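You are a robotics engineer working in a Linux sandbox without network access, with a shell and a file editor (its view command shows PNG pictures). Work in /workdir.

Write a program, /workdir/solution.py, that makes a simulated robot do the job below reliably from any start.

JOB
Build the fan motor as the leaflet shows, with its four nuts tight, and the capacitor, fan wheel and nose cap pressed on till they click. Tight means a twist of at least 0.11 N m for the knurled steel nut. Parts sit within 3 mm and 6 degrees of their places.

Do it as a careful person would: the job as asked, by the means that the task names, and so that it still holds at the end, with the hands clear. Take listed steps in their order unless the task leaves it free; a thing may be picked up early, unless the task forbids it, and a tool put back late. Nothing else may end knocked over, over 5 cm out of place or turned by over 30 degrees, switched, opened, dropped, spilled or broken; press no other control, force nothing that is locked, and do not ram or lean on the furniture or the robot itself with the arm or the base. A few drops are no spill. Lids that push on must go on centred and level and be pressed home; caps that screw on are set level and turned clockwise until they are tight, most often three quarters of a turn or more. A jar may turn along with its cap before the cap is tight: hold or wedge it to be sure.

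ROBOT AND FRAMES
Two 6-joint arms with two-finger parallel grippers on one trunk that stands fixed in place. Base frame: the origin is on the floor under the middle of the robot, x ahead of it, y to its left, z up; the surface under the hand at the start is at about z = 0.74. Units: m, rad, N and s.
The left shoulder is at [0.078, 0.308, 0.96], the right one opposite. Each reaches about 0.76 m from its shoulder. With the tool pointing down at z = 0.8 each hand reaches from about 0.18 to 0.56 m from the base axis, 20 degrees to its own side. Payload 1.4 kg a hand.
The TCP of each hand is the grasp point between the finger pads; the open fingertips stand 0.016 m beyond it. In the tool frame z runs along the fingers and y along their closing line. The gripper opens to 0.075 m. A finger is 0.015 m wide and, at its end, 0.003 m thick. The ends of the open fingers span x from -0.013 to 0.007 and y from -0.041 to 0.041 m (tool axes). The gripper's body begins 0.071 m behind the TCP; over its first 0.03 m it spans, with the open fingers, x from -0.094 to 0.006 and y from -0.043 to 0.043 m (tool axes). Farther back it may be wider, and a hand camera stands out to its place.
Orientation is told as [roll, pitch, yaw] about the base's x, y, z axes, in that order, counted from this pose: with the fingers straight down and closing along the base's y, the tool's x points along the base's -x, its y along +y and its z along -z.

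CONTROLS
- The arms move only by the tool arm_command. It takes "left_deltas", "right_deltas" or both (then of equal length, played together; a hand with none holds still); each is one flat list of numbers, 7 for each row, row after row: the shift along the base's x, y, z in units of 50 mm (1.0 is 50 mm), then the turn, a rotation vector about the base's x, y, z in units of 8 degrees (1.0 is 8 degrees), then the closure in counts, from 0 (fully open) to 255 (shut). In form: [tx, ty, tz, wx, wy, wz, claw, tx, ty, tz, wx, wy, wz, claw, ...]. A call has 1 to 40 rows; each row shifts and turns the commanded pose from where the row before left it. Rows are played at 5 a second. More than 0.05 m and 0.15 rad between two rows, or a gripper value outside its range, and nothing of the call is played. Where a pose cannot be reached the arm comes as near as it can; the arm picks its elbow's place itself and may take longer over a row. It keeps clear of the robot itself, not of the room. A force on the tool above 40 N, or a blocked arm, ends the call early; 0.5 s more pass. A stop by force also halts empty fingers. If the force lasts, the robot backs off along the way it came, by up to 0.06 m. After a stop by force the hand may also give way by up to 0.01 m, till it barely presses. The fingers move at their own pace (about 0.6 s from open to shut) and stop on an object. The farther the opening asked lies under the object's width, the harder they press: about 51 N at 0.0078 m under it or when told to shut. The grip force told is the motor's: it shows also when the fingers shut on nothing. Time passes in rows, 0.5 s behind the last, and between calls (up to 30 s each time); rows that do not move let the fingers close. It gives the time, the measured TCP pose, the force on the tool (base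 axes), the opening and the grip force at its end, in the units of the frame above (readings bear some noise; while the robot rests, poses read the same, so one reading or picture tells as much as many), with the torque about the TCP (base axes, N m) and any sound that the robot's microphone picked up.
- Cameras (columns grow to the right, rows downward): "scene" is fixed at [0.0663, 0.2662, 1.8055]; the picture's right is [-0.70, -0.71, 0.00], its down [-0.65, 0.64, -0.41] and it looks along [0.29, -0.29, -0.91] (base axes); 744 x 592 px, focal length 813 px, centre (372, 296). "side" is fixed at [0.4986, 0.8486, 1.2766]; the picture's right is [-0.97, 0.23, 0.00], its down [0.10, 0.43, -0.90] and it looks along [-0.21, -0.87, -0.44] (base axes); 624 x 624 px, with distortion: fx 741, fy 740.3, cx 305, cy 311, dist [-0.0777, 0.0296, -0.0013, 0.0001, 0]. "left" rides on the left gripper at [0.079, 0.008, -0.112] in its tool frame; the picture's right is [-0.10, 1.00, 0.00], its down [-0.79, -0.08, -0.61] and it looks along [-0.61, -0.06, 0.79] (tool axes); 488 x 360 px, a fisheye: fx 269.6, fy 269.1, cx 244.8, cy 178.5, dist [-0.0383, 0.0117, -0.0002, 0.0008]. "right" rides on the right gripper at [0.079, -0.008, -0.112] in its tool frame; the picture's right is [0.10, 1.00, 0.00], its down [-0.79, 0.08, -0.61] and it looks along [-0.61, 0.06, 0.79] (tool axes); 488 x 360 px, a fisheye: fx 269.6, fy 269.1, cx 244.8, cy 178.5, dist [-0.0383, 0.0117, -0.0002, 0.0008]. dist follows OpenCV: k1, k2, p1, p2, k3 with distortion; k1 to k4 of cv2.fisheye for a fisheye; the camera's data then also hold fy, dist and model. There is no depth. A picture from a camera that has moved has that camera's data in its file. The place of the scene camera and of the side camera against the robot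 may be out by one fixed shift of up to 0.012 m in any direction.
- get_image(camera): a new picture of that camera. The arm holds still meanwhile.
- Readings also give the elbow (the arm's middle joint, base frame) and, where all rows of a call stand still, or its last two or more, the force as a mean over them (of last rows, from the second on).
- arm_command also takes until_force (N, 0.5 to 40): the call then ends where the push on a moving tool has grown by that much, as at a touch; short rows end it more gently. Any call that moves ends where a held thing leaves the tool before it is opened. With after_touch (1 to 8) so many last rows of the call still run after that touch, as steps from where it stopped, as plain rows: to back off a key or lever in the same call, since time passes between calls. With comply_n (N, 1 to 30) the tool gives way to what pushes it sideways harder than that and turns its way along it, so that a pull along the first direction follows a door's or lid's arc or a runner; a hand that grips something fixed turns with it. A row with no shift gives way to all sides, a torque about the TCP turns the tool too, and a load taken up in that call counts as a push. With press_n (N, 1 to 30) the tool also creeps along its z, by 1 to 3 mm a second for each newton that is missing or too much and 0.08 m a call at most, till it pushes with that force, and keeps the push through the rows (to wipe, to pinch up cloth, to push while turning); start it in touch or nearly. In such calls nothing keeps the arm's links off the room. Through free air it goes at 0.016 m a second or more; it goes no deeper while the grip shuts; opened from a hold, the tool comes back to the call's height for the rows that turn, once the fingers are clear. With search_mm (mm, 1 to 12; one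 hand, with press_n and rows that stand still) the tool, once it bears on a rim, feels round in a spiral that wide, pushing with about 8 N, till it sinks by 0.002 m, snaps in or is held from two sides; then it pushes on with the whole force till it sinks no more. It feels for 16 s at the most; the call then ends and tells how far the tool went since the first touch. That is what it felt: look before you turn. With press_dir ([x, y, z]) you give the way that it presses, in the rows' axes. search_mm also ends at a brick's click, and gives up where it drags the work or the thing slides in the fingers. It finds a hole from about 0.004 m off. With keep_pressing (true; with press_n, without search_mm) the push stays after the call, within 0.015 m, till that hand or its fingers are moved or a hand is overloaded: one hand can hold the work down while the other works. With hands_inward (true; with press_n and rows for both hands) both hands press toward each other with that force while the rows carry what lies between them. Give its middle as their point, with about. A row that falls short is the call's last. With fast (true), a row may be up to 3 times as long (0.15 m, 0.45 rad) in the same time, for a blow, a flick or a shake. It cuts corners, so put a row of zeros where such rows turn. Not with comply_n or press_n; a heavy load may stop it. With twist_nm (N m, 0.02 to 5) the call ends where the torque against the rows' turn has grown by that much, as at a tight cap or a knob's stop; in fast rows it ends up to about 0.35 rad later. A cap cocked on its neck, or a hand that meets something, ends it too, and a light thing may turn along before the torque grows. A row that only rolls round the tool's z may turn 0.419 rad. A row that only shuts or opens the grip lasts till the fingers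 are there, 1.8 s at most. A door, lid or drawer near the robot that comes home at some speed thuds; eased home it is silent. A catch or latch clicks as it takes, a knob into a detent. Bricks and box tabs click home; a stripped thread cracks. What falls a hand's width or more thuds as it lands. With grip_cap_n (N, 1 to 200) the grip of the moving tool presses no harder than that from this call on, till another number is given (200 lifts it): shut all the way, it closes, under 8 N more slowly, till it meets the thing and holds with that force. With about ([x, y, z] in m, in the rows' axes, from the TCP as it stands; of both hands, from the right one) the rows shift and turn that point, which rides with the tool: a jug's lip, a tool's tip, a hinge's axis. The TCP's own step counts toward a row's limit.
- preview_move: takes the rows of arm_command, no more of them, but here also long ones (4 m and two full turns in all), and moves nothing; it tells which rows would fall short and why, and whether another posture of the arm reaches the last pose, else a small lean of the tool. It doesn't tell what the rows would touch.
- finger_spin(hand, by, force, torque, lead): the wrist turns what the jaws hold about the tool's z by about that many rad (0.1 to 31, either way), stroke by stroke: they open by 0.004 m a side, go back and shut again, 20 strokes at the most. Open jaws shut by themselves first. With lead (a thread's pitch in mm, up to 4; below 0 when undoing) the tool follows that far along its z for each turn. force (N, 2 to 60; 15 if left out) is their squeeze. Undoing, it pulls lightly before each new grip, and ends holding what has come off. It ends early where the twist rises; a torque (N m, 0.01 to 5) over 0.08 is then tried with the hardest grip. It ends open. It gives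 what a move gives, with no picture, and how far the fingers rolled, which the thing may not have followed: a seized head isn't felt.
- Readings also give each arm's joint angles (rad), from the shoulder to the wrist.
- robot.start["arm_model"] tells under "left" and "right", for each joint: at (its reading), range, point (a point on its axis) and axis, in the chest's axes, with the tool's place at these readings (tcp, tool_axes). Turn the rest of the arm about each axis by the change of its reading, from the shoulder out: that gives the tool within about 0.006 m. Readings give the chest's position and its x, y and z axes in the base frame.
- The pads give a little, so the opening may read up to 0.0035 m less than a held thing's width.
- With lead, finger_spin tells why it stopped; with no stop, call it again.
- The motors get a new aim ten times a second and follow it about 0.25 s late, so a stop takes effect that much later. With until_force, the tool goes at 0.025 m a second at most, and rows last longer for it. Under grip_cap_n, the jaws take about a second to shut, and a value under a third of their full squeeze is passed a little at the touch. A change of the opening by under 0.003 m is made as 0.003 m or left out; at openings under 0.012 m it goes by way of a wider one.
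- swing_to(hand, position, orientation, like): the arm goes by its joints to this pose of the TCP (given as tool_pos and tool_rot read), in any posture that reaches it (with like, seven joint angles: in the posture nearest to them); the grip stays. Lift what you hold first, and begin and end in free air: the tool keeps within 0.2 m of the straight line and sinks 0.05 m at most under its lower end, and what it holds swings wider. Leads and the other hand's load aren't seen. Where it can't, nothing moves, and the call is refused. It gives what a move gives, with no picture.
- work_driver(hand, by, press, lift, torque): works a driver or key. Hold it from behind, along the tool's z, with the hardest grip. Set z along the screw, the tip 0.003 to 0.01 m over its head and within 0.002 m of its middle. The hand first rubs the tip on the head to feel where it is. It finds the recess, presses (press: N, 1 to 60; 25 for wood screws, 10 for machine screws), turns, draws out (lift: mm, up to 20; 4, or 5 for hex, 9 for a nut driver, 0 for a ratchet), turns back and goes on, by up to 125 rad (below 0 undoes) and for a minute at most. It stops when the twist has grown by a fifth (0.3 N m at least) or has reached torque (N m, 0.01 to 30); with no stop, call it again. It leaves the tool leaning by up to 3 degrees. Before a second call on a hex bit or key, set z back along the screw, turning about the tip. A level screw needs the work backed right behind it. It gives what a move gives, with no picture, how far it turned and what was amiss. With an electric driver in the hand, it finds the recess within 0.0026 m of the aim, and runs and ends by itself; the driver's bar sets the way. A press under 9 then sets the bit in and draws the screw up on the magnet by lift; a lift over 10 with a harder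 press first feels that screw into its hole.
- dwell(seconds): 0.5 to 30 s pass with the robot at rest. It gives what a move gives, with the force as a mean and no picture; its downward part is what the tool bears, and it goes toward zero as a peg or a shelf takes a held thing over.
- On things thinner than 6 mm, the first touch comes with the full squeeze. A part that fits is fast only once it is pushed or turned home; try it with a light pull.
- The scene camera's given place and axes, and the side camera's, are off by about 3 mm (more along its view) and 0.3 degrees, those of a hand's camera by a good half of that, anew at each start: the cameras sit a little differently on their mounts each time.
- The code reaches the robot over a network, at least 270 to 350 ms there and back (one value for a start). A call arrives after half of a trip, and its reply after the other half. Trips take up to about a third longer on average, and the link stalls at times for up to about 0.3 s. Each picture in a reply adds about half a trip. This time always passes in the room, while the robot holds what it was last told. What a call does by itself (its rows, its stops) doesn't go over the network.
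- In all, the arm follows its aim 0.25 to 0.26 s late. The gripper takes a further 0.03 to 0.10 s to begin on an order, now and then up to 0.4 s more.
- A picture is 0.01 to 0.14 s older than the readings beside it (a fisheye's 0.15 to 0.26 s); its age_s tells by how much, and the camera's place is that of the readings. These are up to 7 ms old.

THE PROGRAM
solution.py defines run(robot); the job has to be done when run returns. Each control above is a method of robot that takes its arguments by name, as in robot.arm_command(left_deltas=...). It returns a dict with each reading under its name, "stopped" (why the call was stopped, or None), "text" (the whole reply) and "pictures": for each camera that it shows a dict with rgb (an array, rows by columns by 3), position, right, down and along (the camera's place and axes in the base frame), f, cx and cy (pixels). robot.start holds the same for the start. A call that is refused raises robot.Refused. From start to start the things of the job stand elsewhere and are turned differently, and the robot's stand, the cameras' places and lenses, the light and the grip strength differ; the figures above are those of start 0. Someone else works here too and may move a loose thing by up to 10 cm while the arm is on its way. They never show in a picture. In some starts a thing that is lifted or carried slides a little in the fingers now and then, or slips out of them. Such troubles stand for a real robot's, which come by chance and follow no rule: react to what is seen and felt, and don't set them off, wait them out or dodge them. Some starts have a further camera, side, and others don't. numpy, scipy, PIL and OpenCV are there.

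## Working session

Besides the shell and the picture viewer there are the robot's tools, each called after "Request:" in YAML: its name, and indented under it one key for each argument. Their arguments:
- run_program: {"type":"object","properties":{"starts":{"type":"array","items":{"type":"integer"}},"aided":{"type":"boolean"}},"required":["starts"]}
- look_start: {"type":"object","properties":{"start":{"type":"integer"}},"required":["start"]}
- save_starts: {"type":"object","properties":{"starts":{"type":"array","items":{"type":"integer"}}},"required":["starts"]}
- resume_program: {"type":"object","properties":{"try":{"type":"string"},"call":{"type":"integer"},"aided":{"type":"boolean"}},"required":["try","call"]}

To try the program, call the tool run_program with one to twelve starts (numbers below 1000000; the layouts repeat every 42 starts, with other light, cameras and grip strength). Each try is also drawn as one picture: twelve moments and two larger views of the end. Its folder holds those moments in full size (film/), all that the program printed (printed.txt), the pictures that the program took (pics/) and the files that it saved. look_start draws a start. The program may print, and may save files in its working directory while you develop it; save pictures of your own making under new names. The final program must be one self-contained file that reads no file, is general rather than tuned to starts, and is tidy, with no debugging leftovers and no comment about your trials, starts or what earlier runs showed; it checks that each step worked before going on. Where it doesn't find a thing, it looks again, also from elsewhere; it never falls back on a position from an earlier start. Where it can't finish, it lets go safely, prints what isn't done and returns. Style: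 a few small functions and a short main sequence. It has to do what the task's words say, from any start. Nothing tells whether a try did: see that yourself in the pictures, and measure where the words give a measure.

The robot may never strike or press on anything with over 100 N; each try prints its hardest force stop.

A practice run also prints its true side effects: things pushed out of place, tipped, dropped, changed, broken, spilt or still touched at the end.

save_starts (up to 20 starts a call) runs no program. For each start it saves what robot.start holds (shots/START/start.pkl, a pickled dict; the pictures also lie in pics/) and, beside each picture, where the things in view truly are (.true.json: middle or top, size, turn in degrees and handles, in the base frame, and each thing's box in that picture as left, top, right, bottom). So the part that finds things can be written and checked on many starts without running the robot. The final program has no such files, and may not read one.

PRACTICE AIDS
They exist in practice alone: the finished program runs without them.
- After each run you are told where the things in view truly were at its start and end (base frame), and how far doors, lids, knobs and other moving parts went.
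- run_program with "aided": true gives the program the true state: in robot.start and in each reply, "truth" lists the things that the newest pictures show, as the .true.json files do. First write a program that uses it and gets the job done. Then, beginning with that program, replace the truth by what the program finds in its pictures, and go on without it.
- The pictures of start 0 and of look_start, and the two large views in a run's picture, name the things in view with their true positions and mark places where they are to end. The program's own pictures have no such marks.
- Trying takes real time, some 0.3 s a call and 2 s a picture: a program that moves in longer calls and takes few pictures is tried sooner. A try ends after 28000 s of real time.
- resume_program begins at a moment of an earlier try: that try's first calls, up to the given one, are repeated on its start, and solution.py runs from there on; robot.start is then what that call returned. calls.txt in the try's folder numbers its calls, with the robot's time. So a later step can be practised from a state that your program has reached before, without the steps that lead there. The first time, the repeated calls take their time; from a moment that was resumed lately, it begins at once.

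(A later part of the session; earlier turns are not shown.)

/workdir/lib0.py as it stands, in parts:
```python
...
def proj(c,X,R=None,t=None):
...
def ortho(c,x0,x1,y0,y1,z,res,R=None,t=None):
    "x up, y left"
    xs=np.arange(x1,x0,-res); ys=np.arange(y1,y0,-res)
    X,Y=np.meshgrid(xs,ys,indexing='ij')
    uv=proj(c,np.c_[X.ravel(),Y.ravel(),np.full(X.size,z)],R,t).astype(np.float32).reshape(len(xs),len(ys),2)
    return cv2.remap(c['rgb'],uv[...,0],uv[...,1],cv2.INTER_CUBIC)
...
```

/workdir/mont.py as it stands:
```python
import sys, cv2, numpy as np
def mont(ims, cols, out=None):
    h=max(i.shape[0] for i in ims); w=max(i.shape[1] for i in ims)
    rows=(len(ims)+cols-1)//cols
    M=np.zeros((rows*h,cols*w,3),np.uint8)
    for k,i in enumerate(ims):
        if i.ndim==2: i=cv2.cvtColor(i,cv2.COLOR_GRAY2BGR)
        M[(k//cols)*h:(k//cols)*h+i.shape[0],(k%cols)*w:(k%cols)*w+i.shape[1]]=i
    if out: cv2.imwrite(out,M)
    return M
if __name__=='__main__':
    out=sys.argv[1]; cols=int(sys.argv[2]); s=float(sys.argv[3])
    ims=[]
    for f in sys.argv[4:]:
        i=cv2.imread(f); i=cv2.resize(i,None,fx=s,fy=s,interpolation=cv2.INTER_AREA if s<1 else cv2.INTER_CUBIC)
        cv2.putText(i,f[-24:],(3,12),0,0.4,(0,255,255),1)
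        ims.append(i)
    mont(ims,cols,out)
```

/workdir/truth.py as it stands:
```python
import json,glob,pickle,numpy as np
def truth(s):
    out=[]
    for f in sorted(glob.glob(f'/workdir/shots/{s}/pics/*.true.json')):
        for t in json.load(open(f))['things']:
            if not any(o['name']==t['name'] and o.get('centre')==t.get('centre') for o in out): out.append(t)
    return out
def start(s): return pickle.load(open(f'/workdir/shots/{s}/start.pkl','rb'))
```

View /workdir/v/a.png

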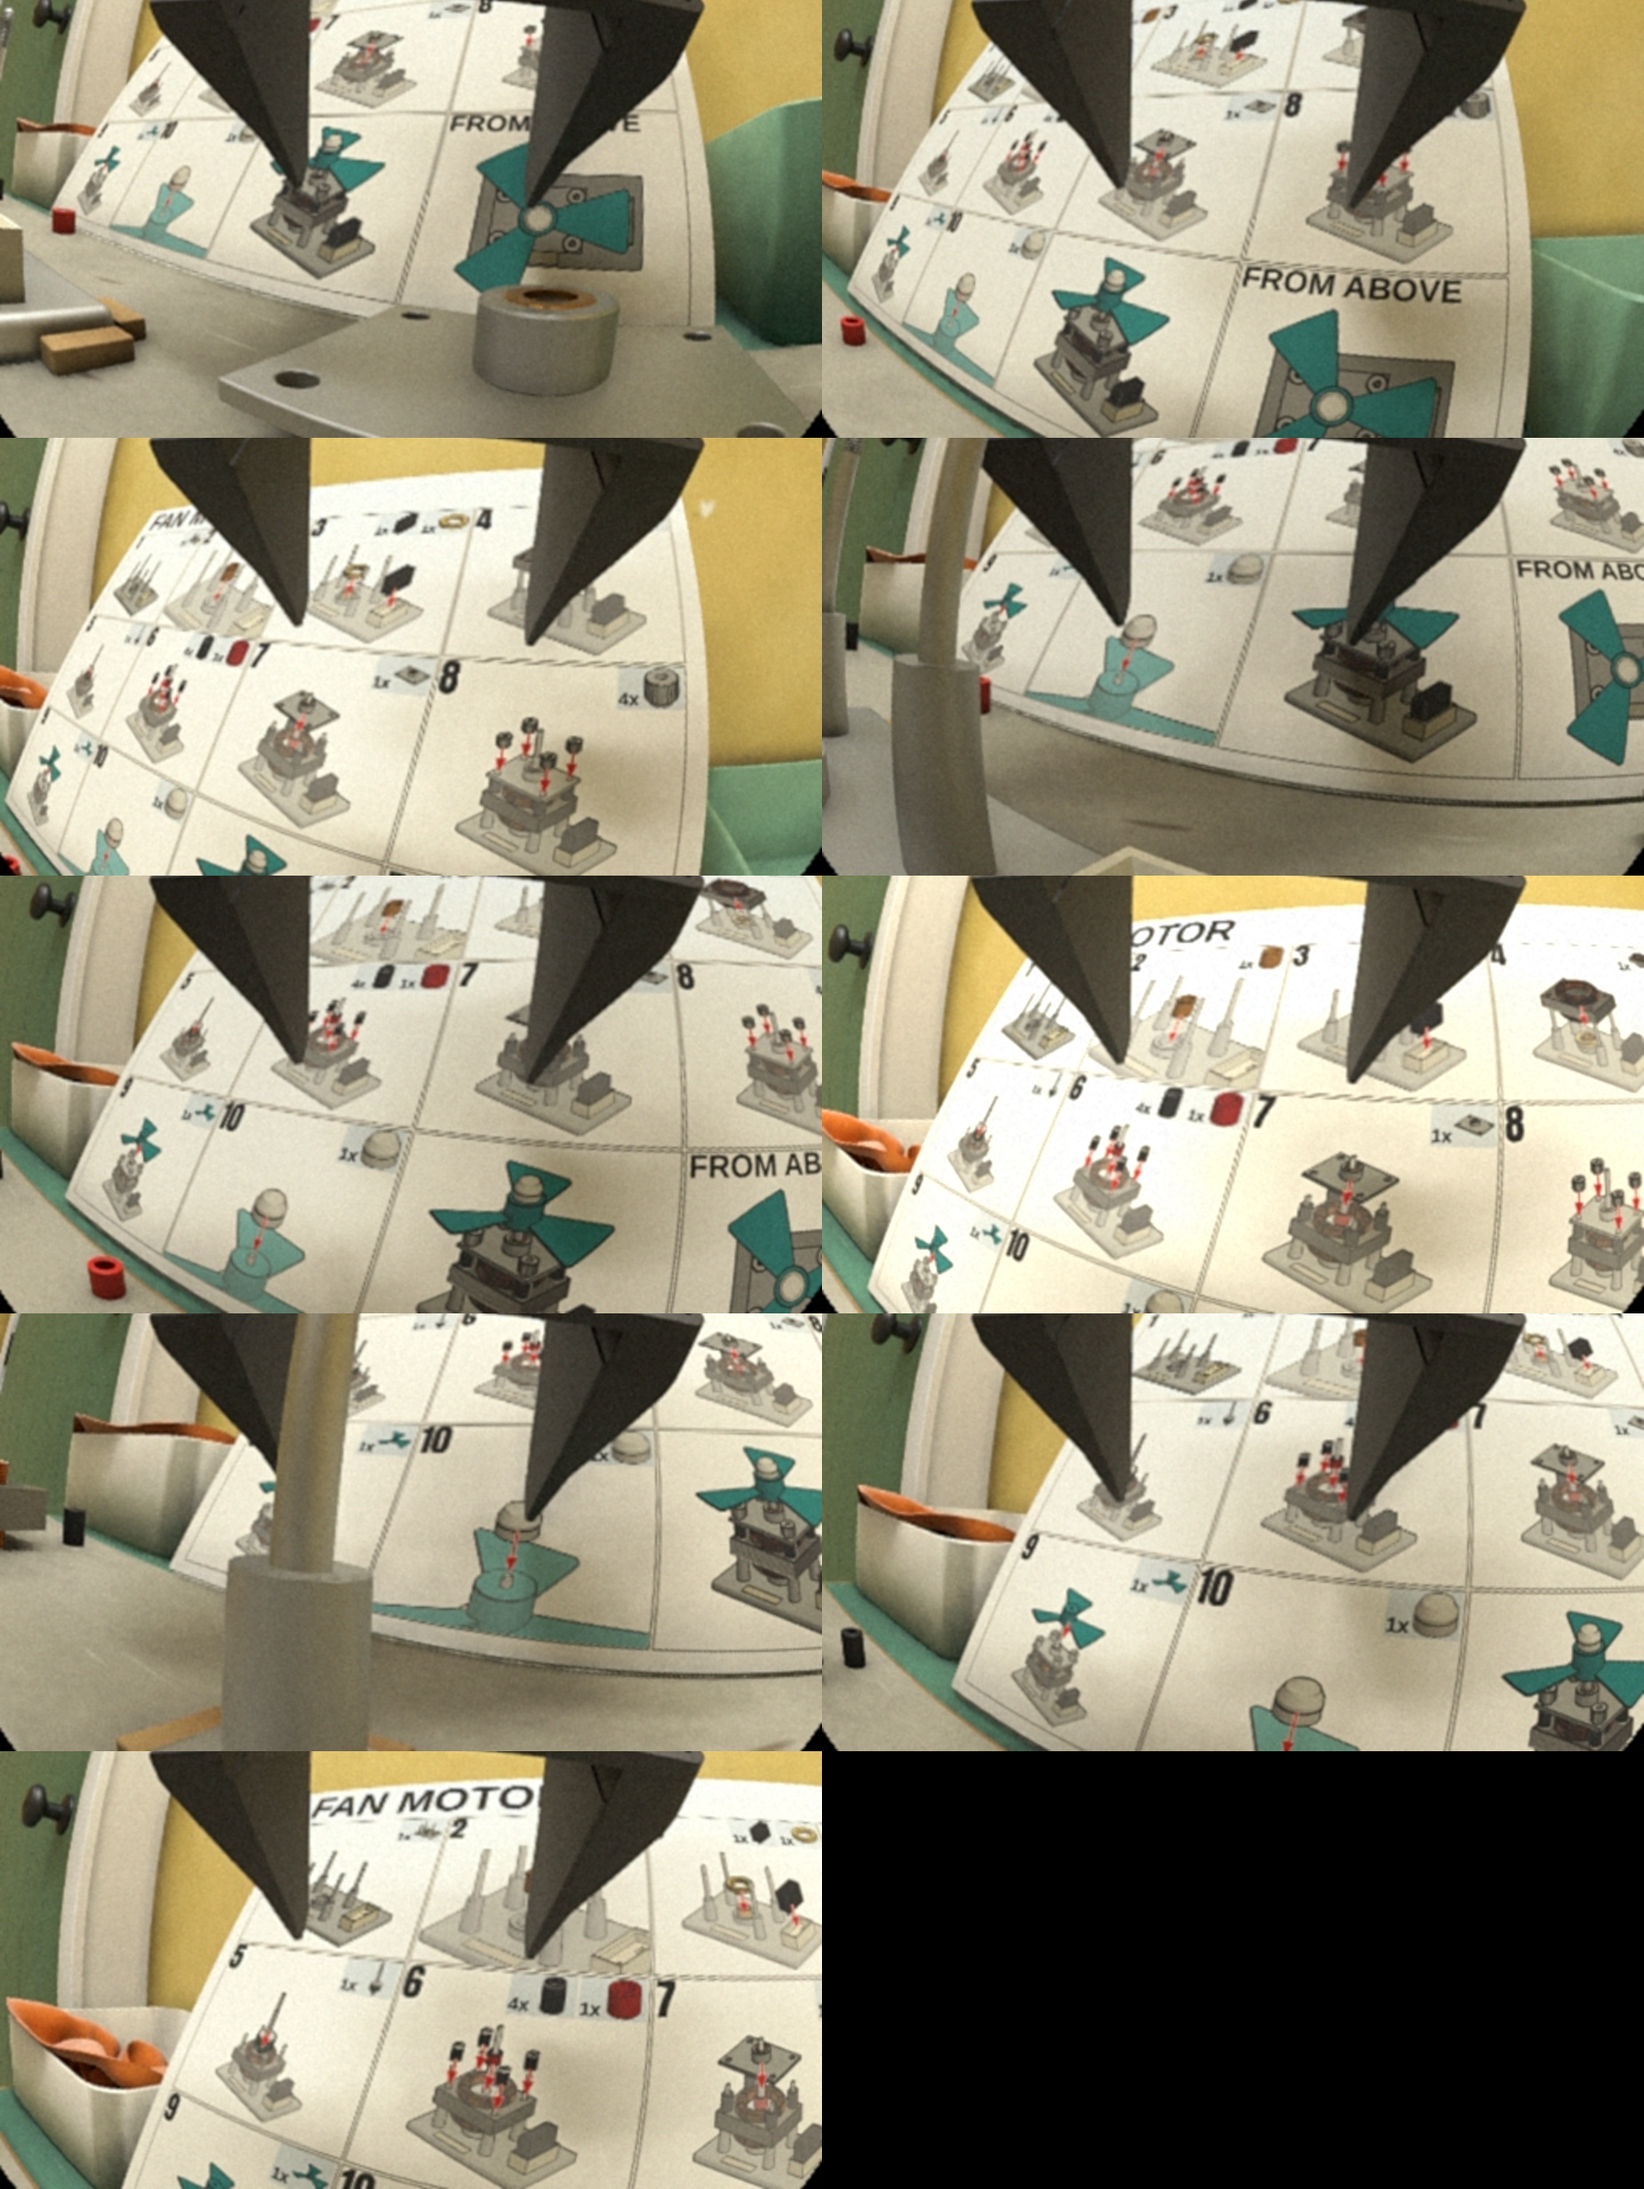

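```bash
cd /workdir; python3 -c "
from lib0 import *
from mont import mont
P=pickle.load(open('runs/006_start0/pics.pkl','rb'))
def crop(i,w=110,h=90,u=244,v=130,s=3):
    im=P[i][1]['rgb'][max(0,v-h):v+h,u-w:u+w][::-1,::-1,::-1]
    im=cv2.resize(im,None,fx=s,fy=s,interpolation=cv2.INTER_CUBIC); cv2.putText(im,str(i),(3,20),0,0.7,(0,255,255),2); return im
mont([crop(i) for i in (24,25,27,28,31,34,44,46,47)],3,'v/a.png')
mont([crop(i,140,110,v=120,s=3) for i in (10,41,49,21)],2,'v/b.png')
"
```

```text
(no output)
```

View /workdir/v/a.png

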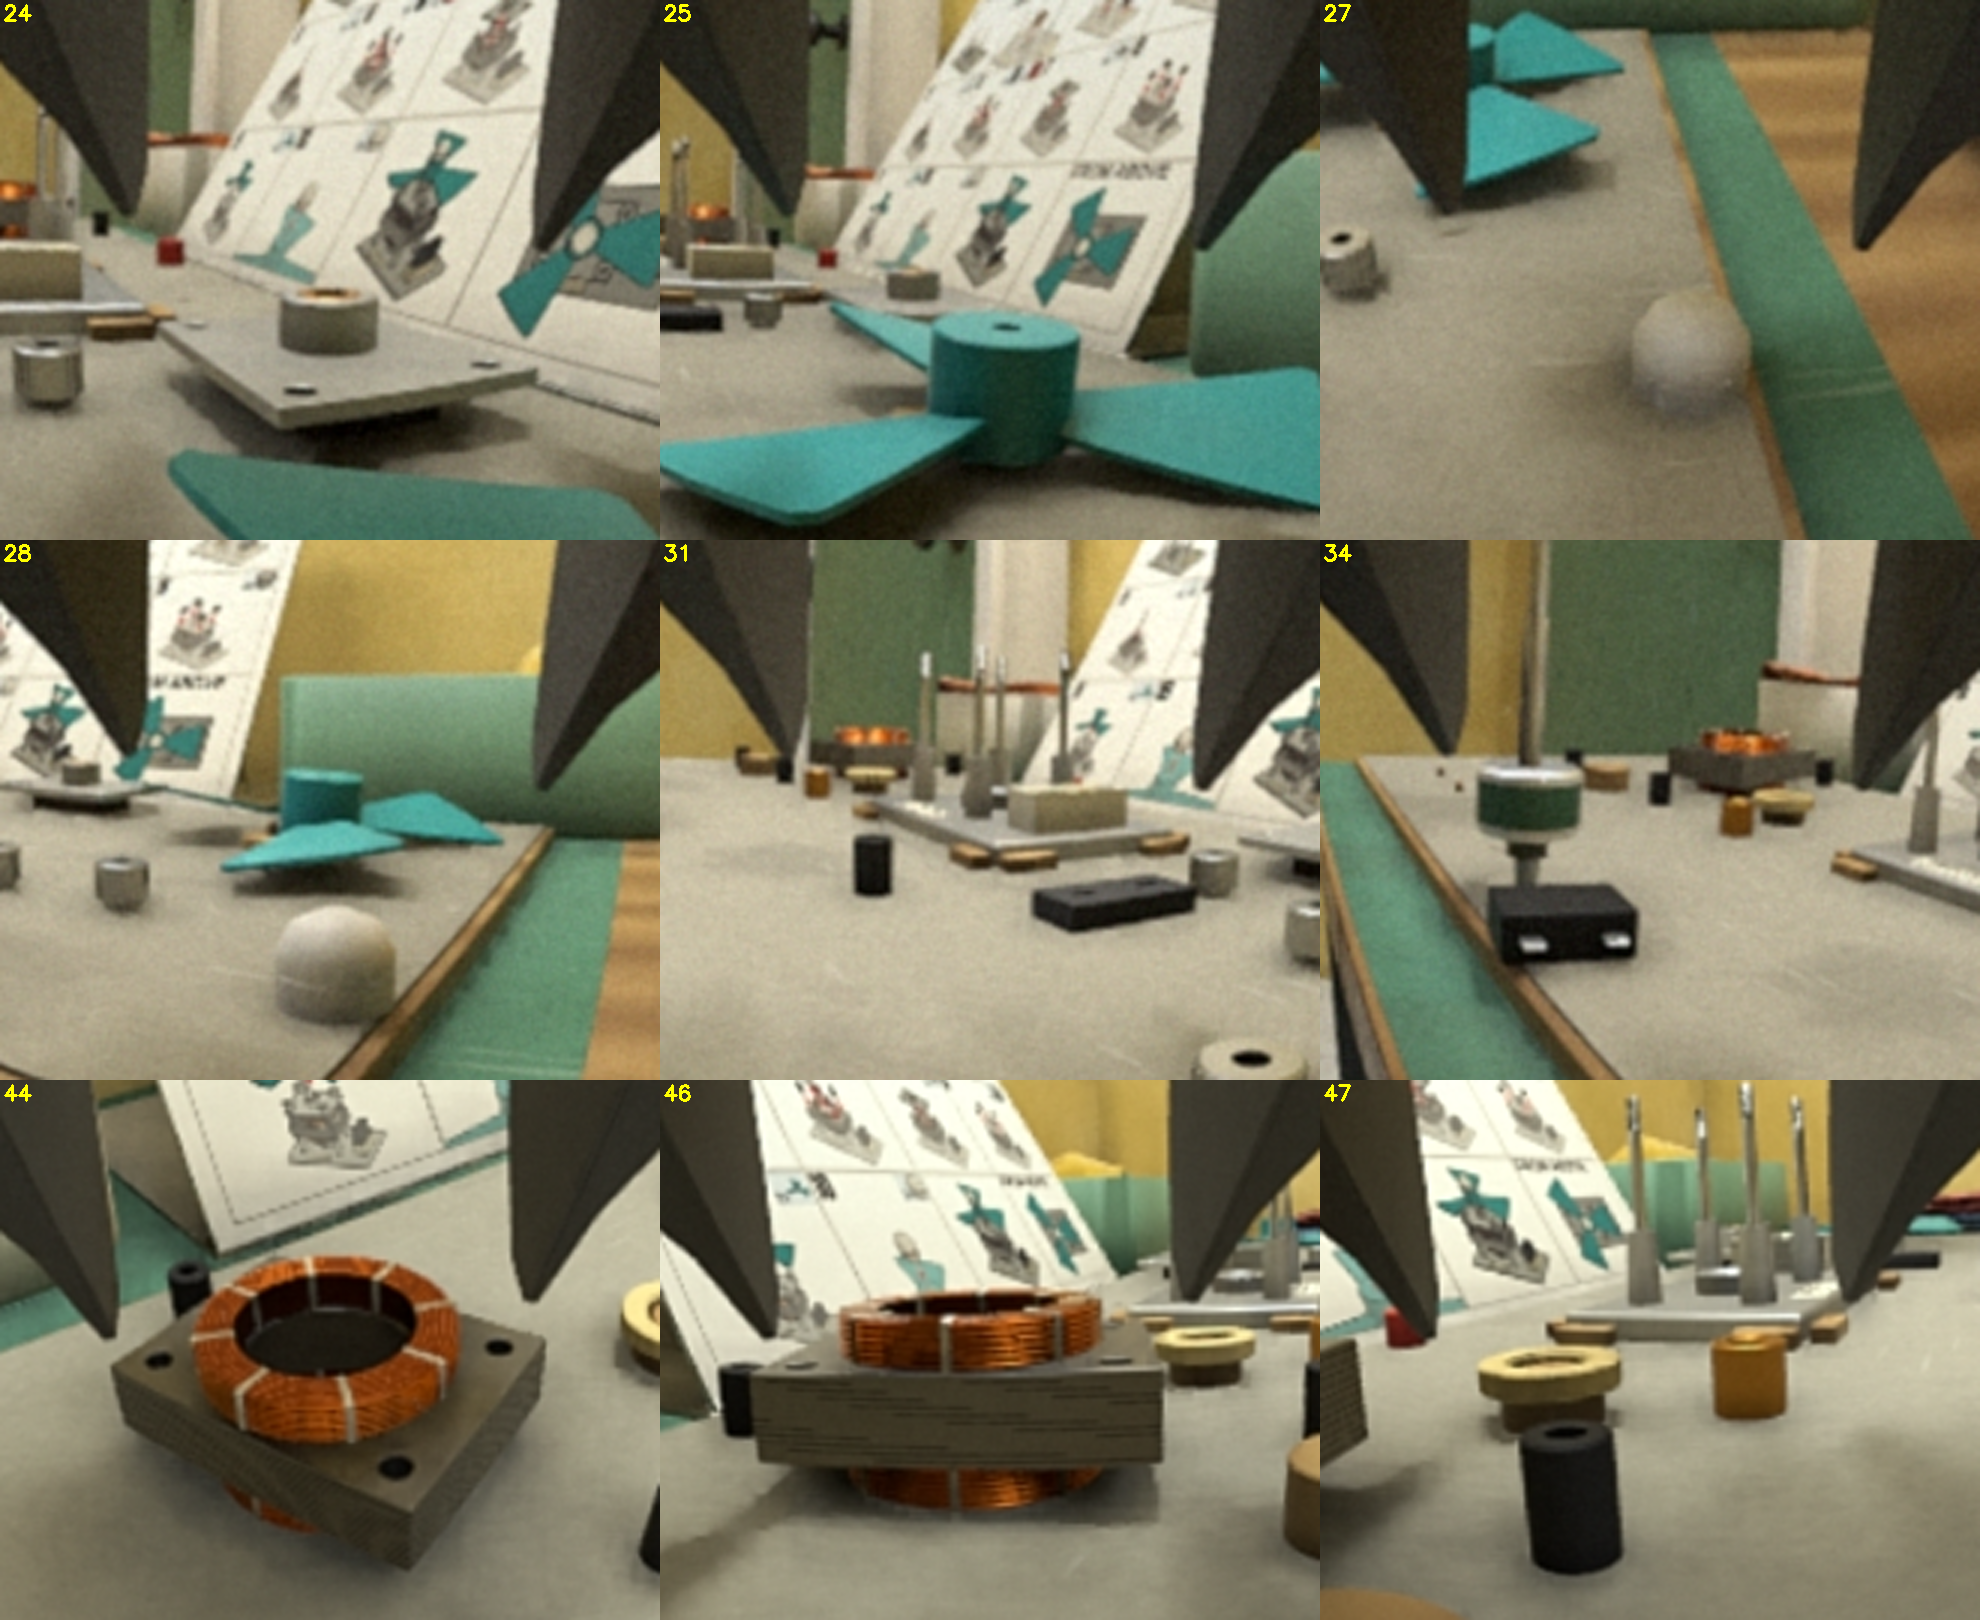

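View /workdir/v/b.png

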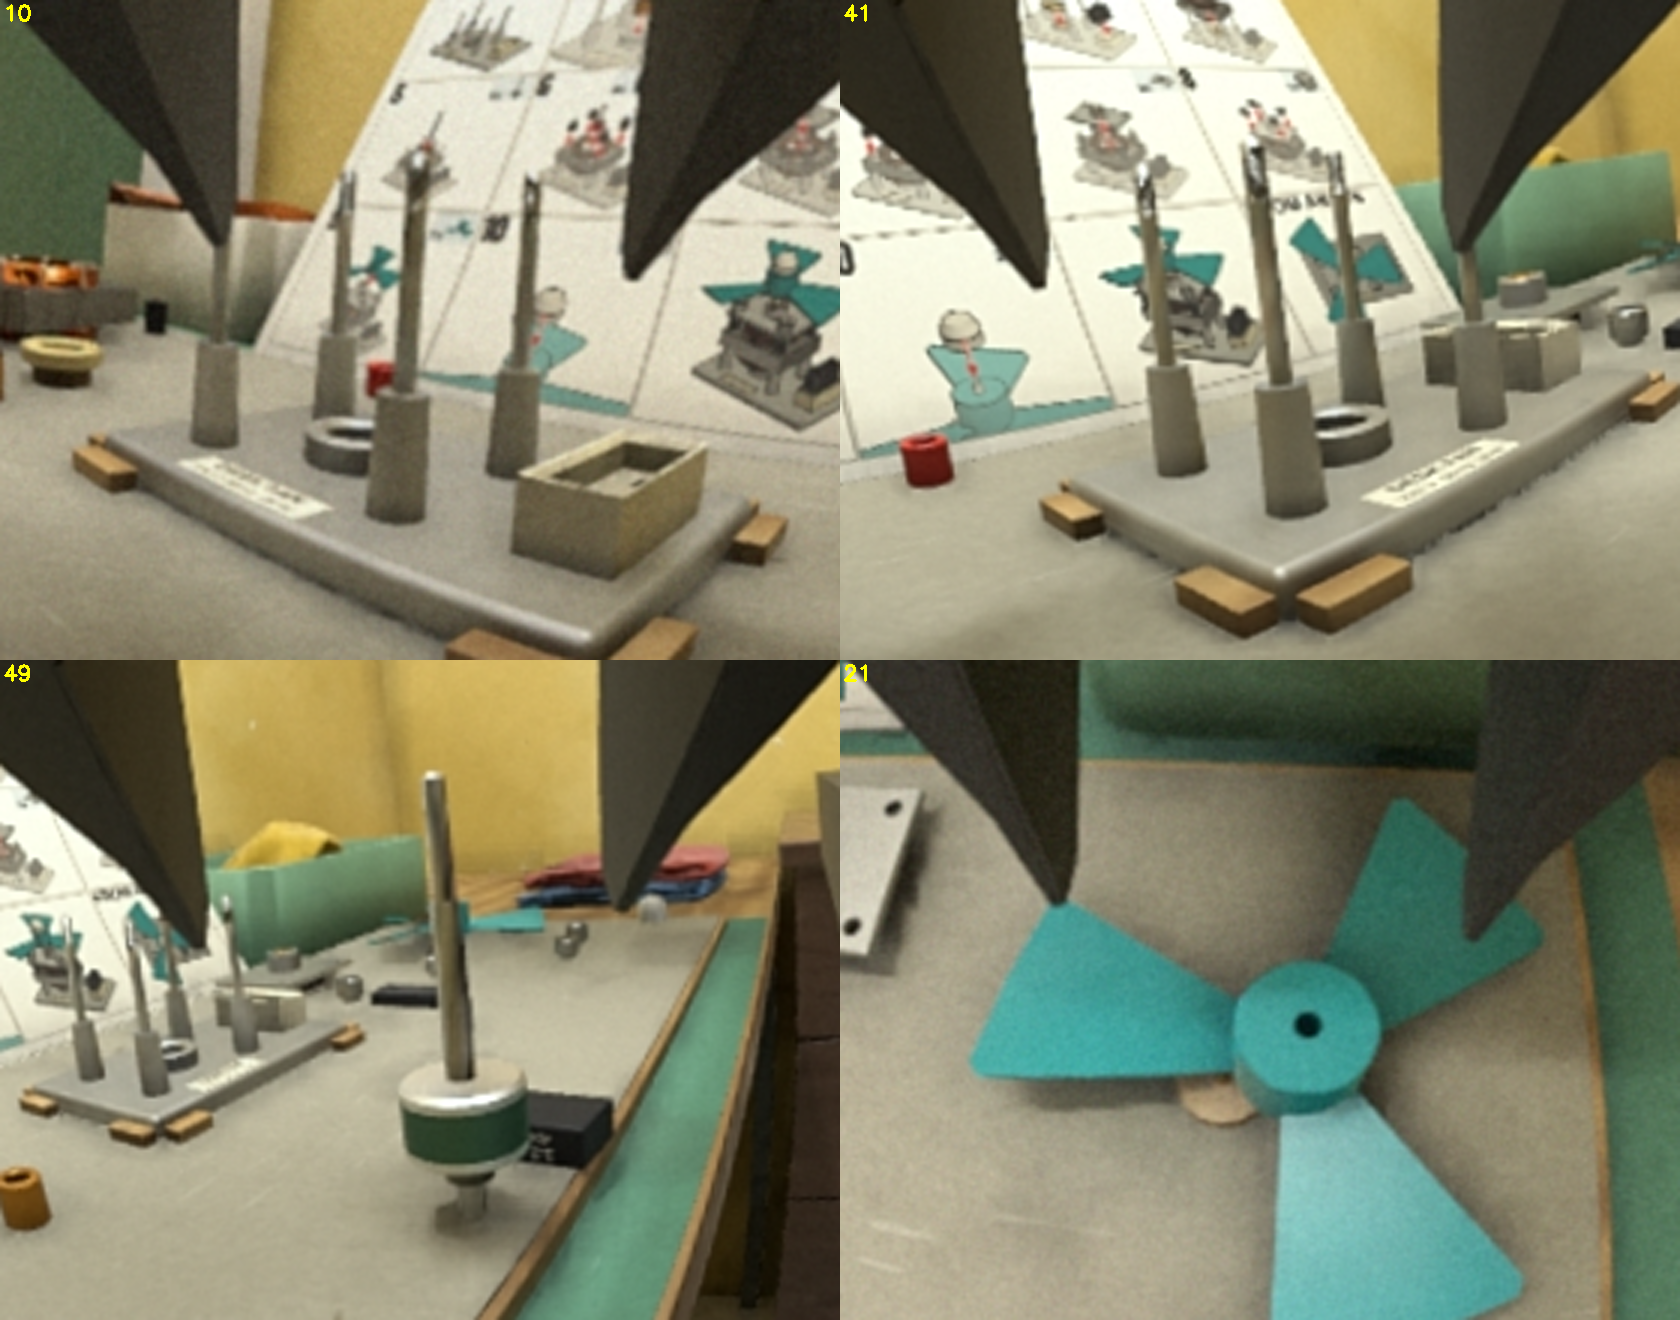

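```bash
cd /workdir
python3 -c "
from lib0 import *
from truth import *
from mont import mont
ims=[]
for s,n in ((0,'scene'),(42,'scene'),(6,'scene')):
    c=start(s)['pictures'][n]
    ims.append(ortho(c,0.39,0.51,-0.12,0.06,0.756,0.0002)[...,::-1])
P=pickle.load(open('runs/006_start0/pics.pkl','rb'))
ims.append(ortho(P[0][1],0.39,0.51,-0.12,0.06,0.756,0.0002)[...,::-1])
for im in ims:
    for k in range(0,900,50): cv2.line(im,(k,0),(k,8),(0,255,255)); cv2.line(im,(0,k),(8,k),(0,255,255))
mont(ims,2,'v/a.png')
"
```

```text
Traceback (most recent call last):
  File "<string>", line 12, in <module>
    for k in range(0,900,50): cv2.line(im,(k,0),(k,8),(0,255,255)); cv2.line(im,(0,k),(8,k),(0,255,255))
                              ~~~~~~~~^^^^^^^^^^^^^^^^^^^^^^^^^^^^
cv2.error: OpenCV(4.12.0) :-1: error: (-5:Bad argument) in function 'line'
> Overload resolution failed:
>  - Layout of the output array img is incompatible with cv::Mat
>  - Expected Ptr<cv::UMat> for argument 'img'
```

View /workdir/v/a.png

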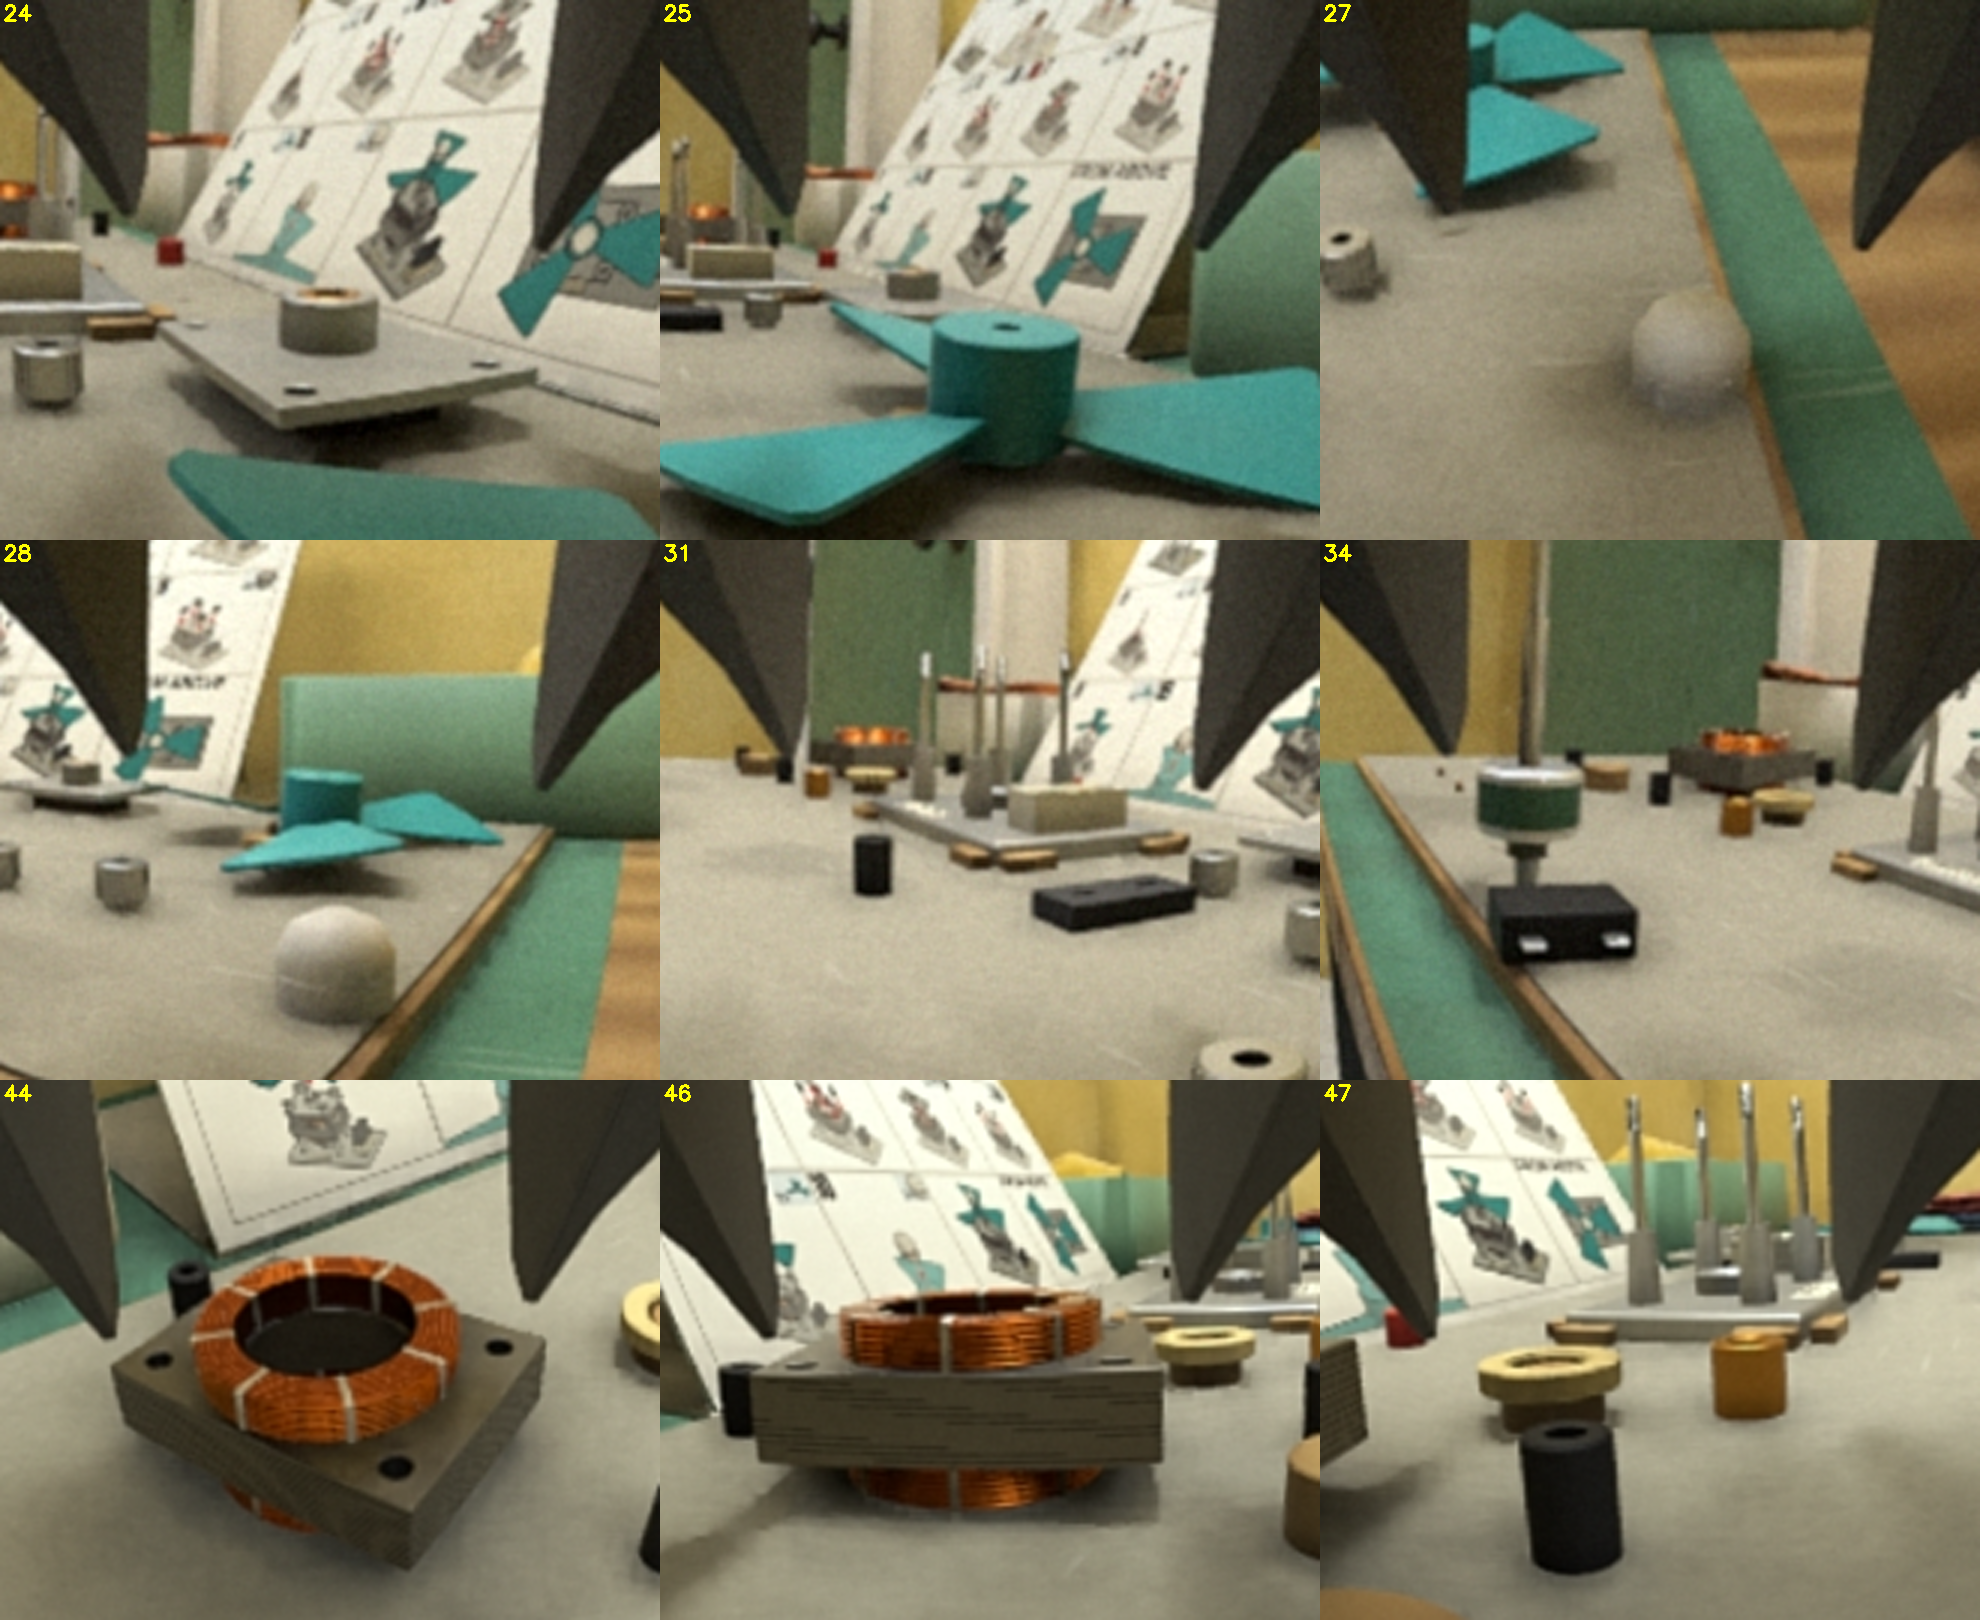

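```bash
cd /workdir; cat > edge0.py <<'E'
from lib0 import *
# prim: ('box',x0,x1,y0,y1,z0,z1,flags) ('cyl',x,y,r,z0,z1,flags) ; flags: t top, b bottom, s sides, o occludes
def samples(prims,eye,counts=None,step=0.003):
    P=[];T=[];I=[];C=[];k=0
    def n_of(L):
        nonlocal k
        n=counts[k] if counts else max(2,int(round(L/(step if L<0.2 else 2.5*step)))); k+=1; C.append(n); return n
    def line(a,b,i):
        a=np.array(a,float);b=np.array(b,float); n=n_of(np.linalg.norm(b-a)); t=(np.arange(n)+1)/(n+1)
        P.append(a+np.outer(t,b-a)); T.append(np.tile((b-a)/np.linalg.norm(b-a),(n,1))); I.append(np.full(n,i))
    for i,p in enumerate(prims):
        fl=p[-1]
        if p[0]=='box':
            _,x0,x1,y0,y1,z0,z1,_=p; c=[(x0,y0),(x1,y0),(x1,y1),(x0,y1)]
            for j in range(4):
                a,b=c[j],c[(j+1)%4]
                if 't' in fl: line((*a,z1),(*b,z1),i)
                if 'b' in fl: line((*a,z0),(*b,z0),i)
                if 's' in fl: line((*a,z0),(*a,z1),i)
        else:
            _,x,y,r,z0,z1,_=p
            for f,z in (('t',z1),('b',z0)):
                if f in fl:
                    n=n_of(max(2*np.pi*r*1.5,0.03)); a=np.arange(n)*2*np.pi/n
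                    P.append(np.c_[x+r*np.cos(a),y+r*np.sin(a),np.full(n,z)]); T.append(np.c_[-np.sin(a),np.cos(a),0*a]); I.append(np.full(n,i))
            if 's' in fl:
                d=np.hypot(eye[0]-x,eye[1]-y); a0=np.arctan2(eye[1]-y,eye[0]-x); da=np.arccos(min(1,r/d))
                for a in (a0-da,a0+da):
                    line((x+r*np.cos(a),y+r*np.sin(a),z0),(x+r*np.cos(a),y+r*np.sin(a),z1),i)
    return np.vstack(P),np.vstack(T),np.concatenate(I),C
def hidden(prims,eye,P,eps=0.0003):
    D=P-eye; D=np.where(abs(D)<1e-9,1e-9,D); H=np.zeros(len(P),bool)
    for p in prims:
        if 'o' not in p[-1]: continue
        a=(p[-3]+eps-eye[2])/D[:,2]; b=(p[-2]-eps-eye[2])/D[:,2]; lo=np.minimum(a,b); hi=np.maximum(a,b)
        if p[0]=='box':
            for k in (0,1):
                a=(p[1+2*k]+eps-eye[k])/D[:,k]; b=(p[2+2*k]-eps-eye[k])/D[:,k]; lo=np.maximum(lo,np.minimum(a,b)); hi=np.minimum(hi,np.maximum(a,b))
        else:
            o=eye[:2]-np.array(p[1:3]); A=(D[:,:2]**2).sum(1); Bq=D[:,:2]@o; disc=Bq*Bq-A*(o@o-(p[3]-eps)**2); s=np.sqrt(np.maximum(disc,0))
            lo=np.maximum(lo,(-Bq-s)/A); hi=np.where(disc>0,np.minimum(hi,(-Bq+s)/A),-1)
        H|=(lo<hi)&(hi>0)&(lo<1)
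    return H
def prep(c,blur=0.6):
    im=cv2.GaussianBlur(c['rgb'].astype(np.float32),(0,0),blur)
    y=im@np.array([0.3,0.55,0.15],np.float32)
    return np.dstack([y,1.5*(im[...,0]-im[...,1]),1.2*((im[...,0]+im[...,1])/2-im[...,2])])
def profiles(im,uv,N,reach,ds=0.5):
    s=np.arange(-reach-1,reach+1+1e-6,ds); Tn=np.c_[-N[:,1],N[:,0]]; acc=0
    for t in (-1.5,-0.5,0.5,1.5):
        g=(uv+t*Tn)[:,None]+s[None,:,None]*N[:,None]
        acc=acc+cv2.remap(im,g[...,0].astype(np.float32),g[...,1].astype(np.float32),cv2.INTER_LINEAR,borderMode=cv2.BORDER_REPLICATE)
    acc/=4; m=int(round(1/ds))
    return s[m:-m],np.linalg.norm(acc[:,2*m:]-acc[:,:-2*m],axis=2)
def peaks(s,G,sig):
    pk=np.zeros_like(G,bool); pk[:,1:-1]=(G[:,1:-1]>=G[:,:-2])&(G[:,1:-1]>G[:,2:])
    sc=np.where(pk,G/(G+25)*np.exp(-0.5*(s/sig)**2),0); j=np.clip(sc.argmax(1),1,len(s)-2); i=np.arange(len(G))
    a,b,c=G[i,j-1],G[i,j],G[i,j+1]
    off=s[j]+np.clip(0.5*(a-c)/np.minimum(a-2*b+c,-1e-6),-.5,.5)*(s[1]-s[0])
    return off,np.where(sc.max(1)>0,np.clip((b-5)/20,0,1),0)
def fingermask(pics):
    mx=np.median([c['rgb'].max(2) for c in pics],0)
    sd=np.percentile([c['rgb'].max(2) for c in pics],85,axis=0)
    return cv2.dilate((sd<110).astype(np.uint8),np.ones((7,7),np.uint8))>0
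def overlay(c,uv,s=2,col=None):
    im=cv2.resize(c['rgb'][...,::-1],None,fx=s,fy=s,interpolation=cv2.INTER_CUBIC)
    for k,p in enumerate(uv):
        cv2.circle(im,(int(((p[0]+.5)*s-.5)*16),int(((p[1]+.5)*s-.5)*16)),12,(255,0,255) if col is None else col[k],-1,cv2.LINE_AA,4)
    return im
E
cat > geo0.py <<'E'
from edge0 import *
G0=dict(mx0=-0.195,mx1=0.115,my0=-0.41,my1=0.39,mz=-0.011,rim=0.002,
 bx=0.042,by0=-0.09,by1=0.05,bz=0.008,kg=0.0005,kw=0.008,kl=0.02,ko=0.0,kz=0.004,
 sx=0.021,sy=0.03,pr=0.005,pz=0.031,sr=0.0025,sz=0.075,er=0.0135,ei=0.0085,ez=0.014,
 cx=0.023,cy0=-0.083,cy1=-0.061,cz=0.024,cw=0.003,
 fx=-0.01,fy=0.14,px=0.06,py=-0.17,pt=0.013,hx=-0.04,hy=-0.155,hl=0.022,hw=0.011,hz=0.007,wx=-0.06,wy=0.25,wr=0.014,wz=0.012,
 lx0=-0.04,lx1=-0.029,ly=0.02)
def world(g):
    from types import SimpleNamespace as NS
    g=NS(**g); W=[('box',g.mx0,g.mx1,g.my0,g.my1,g.mz,0,'tbo'),('box',g.mx0+g.rim,g.mx1-g.rim,g.my0+g.rim,g.my1-g.rim,0,0,'t'),
      ('box',-g.bx,g.bx,g.by0,g.by1,0,g.bz,'o')]
    for s in (-1,1):
        for y,t in ((g.by0,-1),(g.by1,1)):
            W.append(('box',*sorted((s*(g.bx+g.kg),s*(g.bx+g.kg+g.kw))),*sorted((y-t*g.ko,y-t*(g.ko+g.kl))),0,g.kz,'tbso'))
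            W.append(('box',*sorted((s*(g.bx-g.ko),s*(g.bx-g.ko-g.kl))),*sorted((y+t*g.kg,y+t*(g.kg+g.kw))),0,g.kz,'tbso'))
            W.append(('cyl',s*g.sx,t*g.sy,g.pr,g.bz,g.pz,'tbso')); W.append(('cyl',s*g.sx,t*g.sy,g.sr,g.pz,g.sz,'tso'))
    W+=[('cyl',0,0,g.er,g.bz,g.ez,'tbso'),('cyl',0,0,g.ei,g.ez,g.ez,'t'),('box',-g.cx,g.cx,g.cy0,g.cy1,g.bz,g.cz,'tbso'),('box',-g.cx+g.cw,g.cx-g.cw,g.cy0+g.cw,g.cy1-g.cw,g.cz,g.cz,'t'),
      ('cyl',g.fx,g.fy,0.0155,0.008,0.014,'tbso'),('box',g.px-0.029,g.px+0.029,g.py-0.038,g.py+0.038,0.010,g.pt,'tbo'),
      ('box',g.hx-g.hl,g.hx+g.hl,g.hy-g.hw,g.hy+g.hw,0,g.hz,'tbso'),('cyl',g.wx,g.wy,g.wr,0,g.wz,'tbso'),('box',g.lx0,g.lx1,-g.ly,g.ly,g.bz,g.bz,'t')]
    return W
E
python3 -c "
from geo0 import *
from mont import mont
P=pickle.load(open('runs/006_start0/pics.pkl','rb'))
B=np.array([0.439,-0.01,0.751]); W=world(G0); ims=[]
for i in (0,3,36,10):
    c=P[i][1]; eye=c['position']-B
    X,T,I,_=samples(W,eye); X=X[~hidden(W,eye,X)]
    ims.append(overlay(c,proj(c,X+B))[:480])
mont(ims,2,'v/a.png')
"
```

```text
(no output)
```

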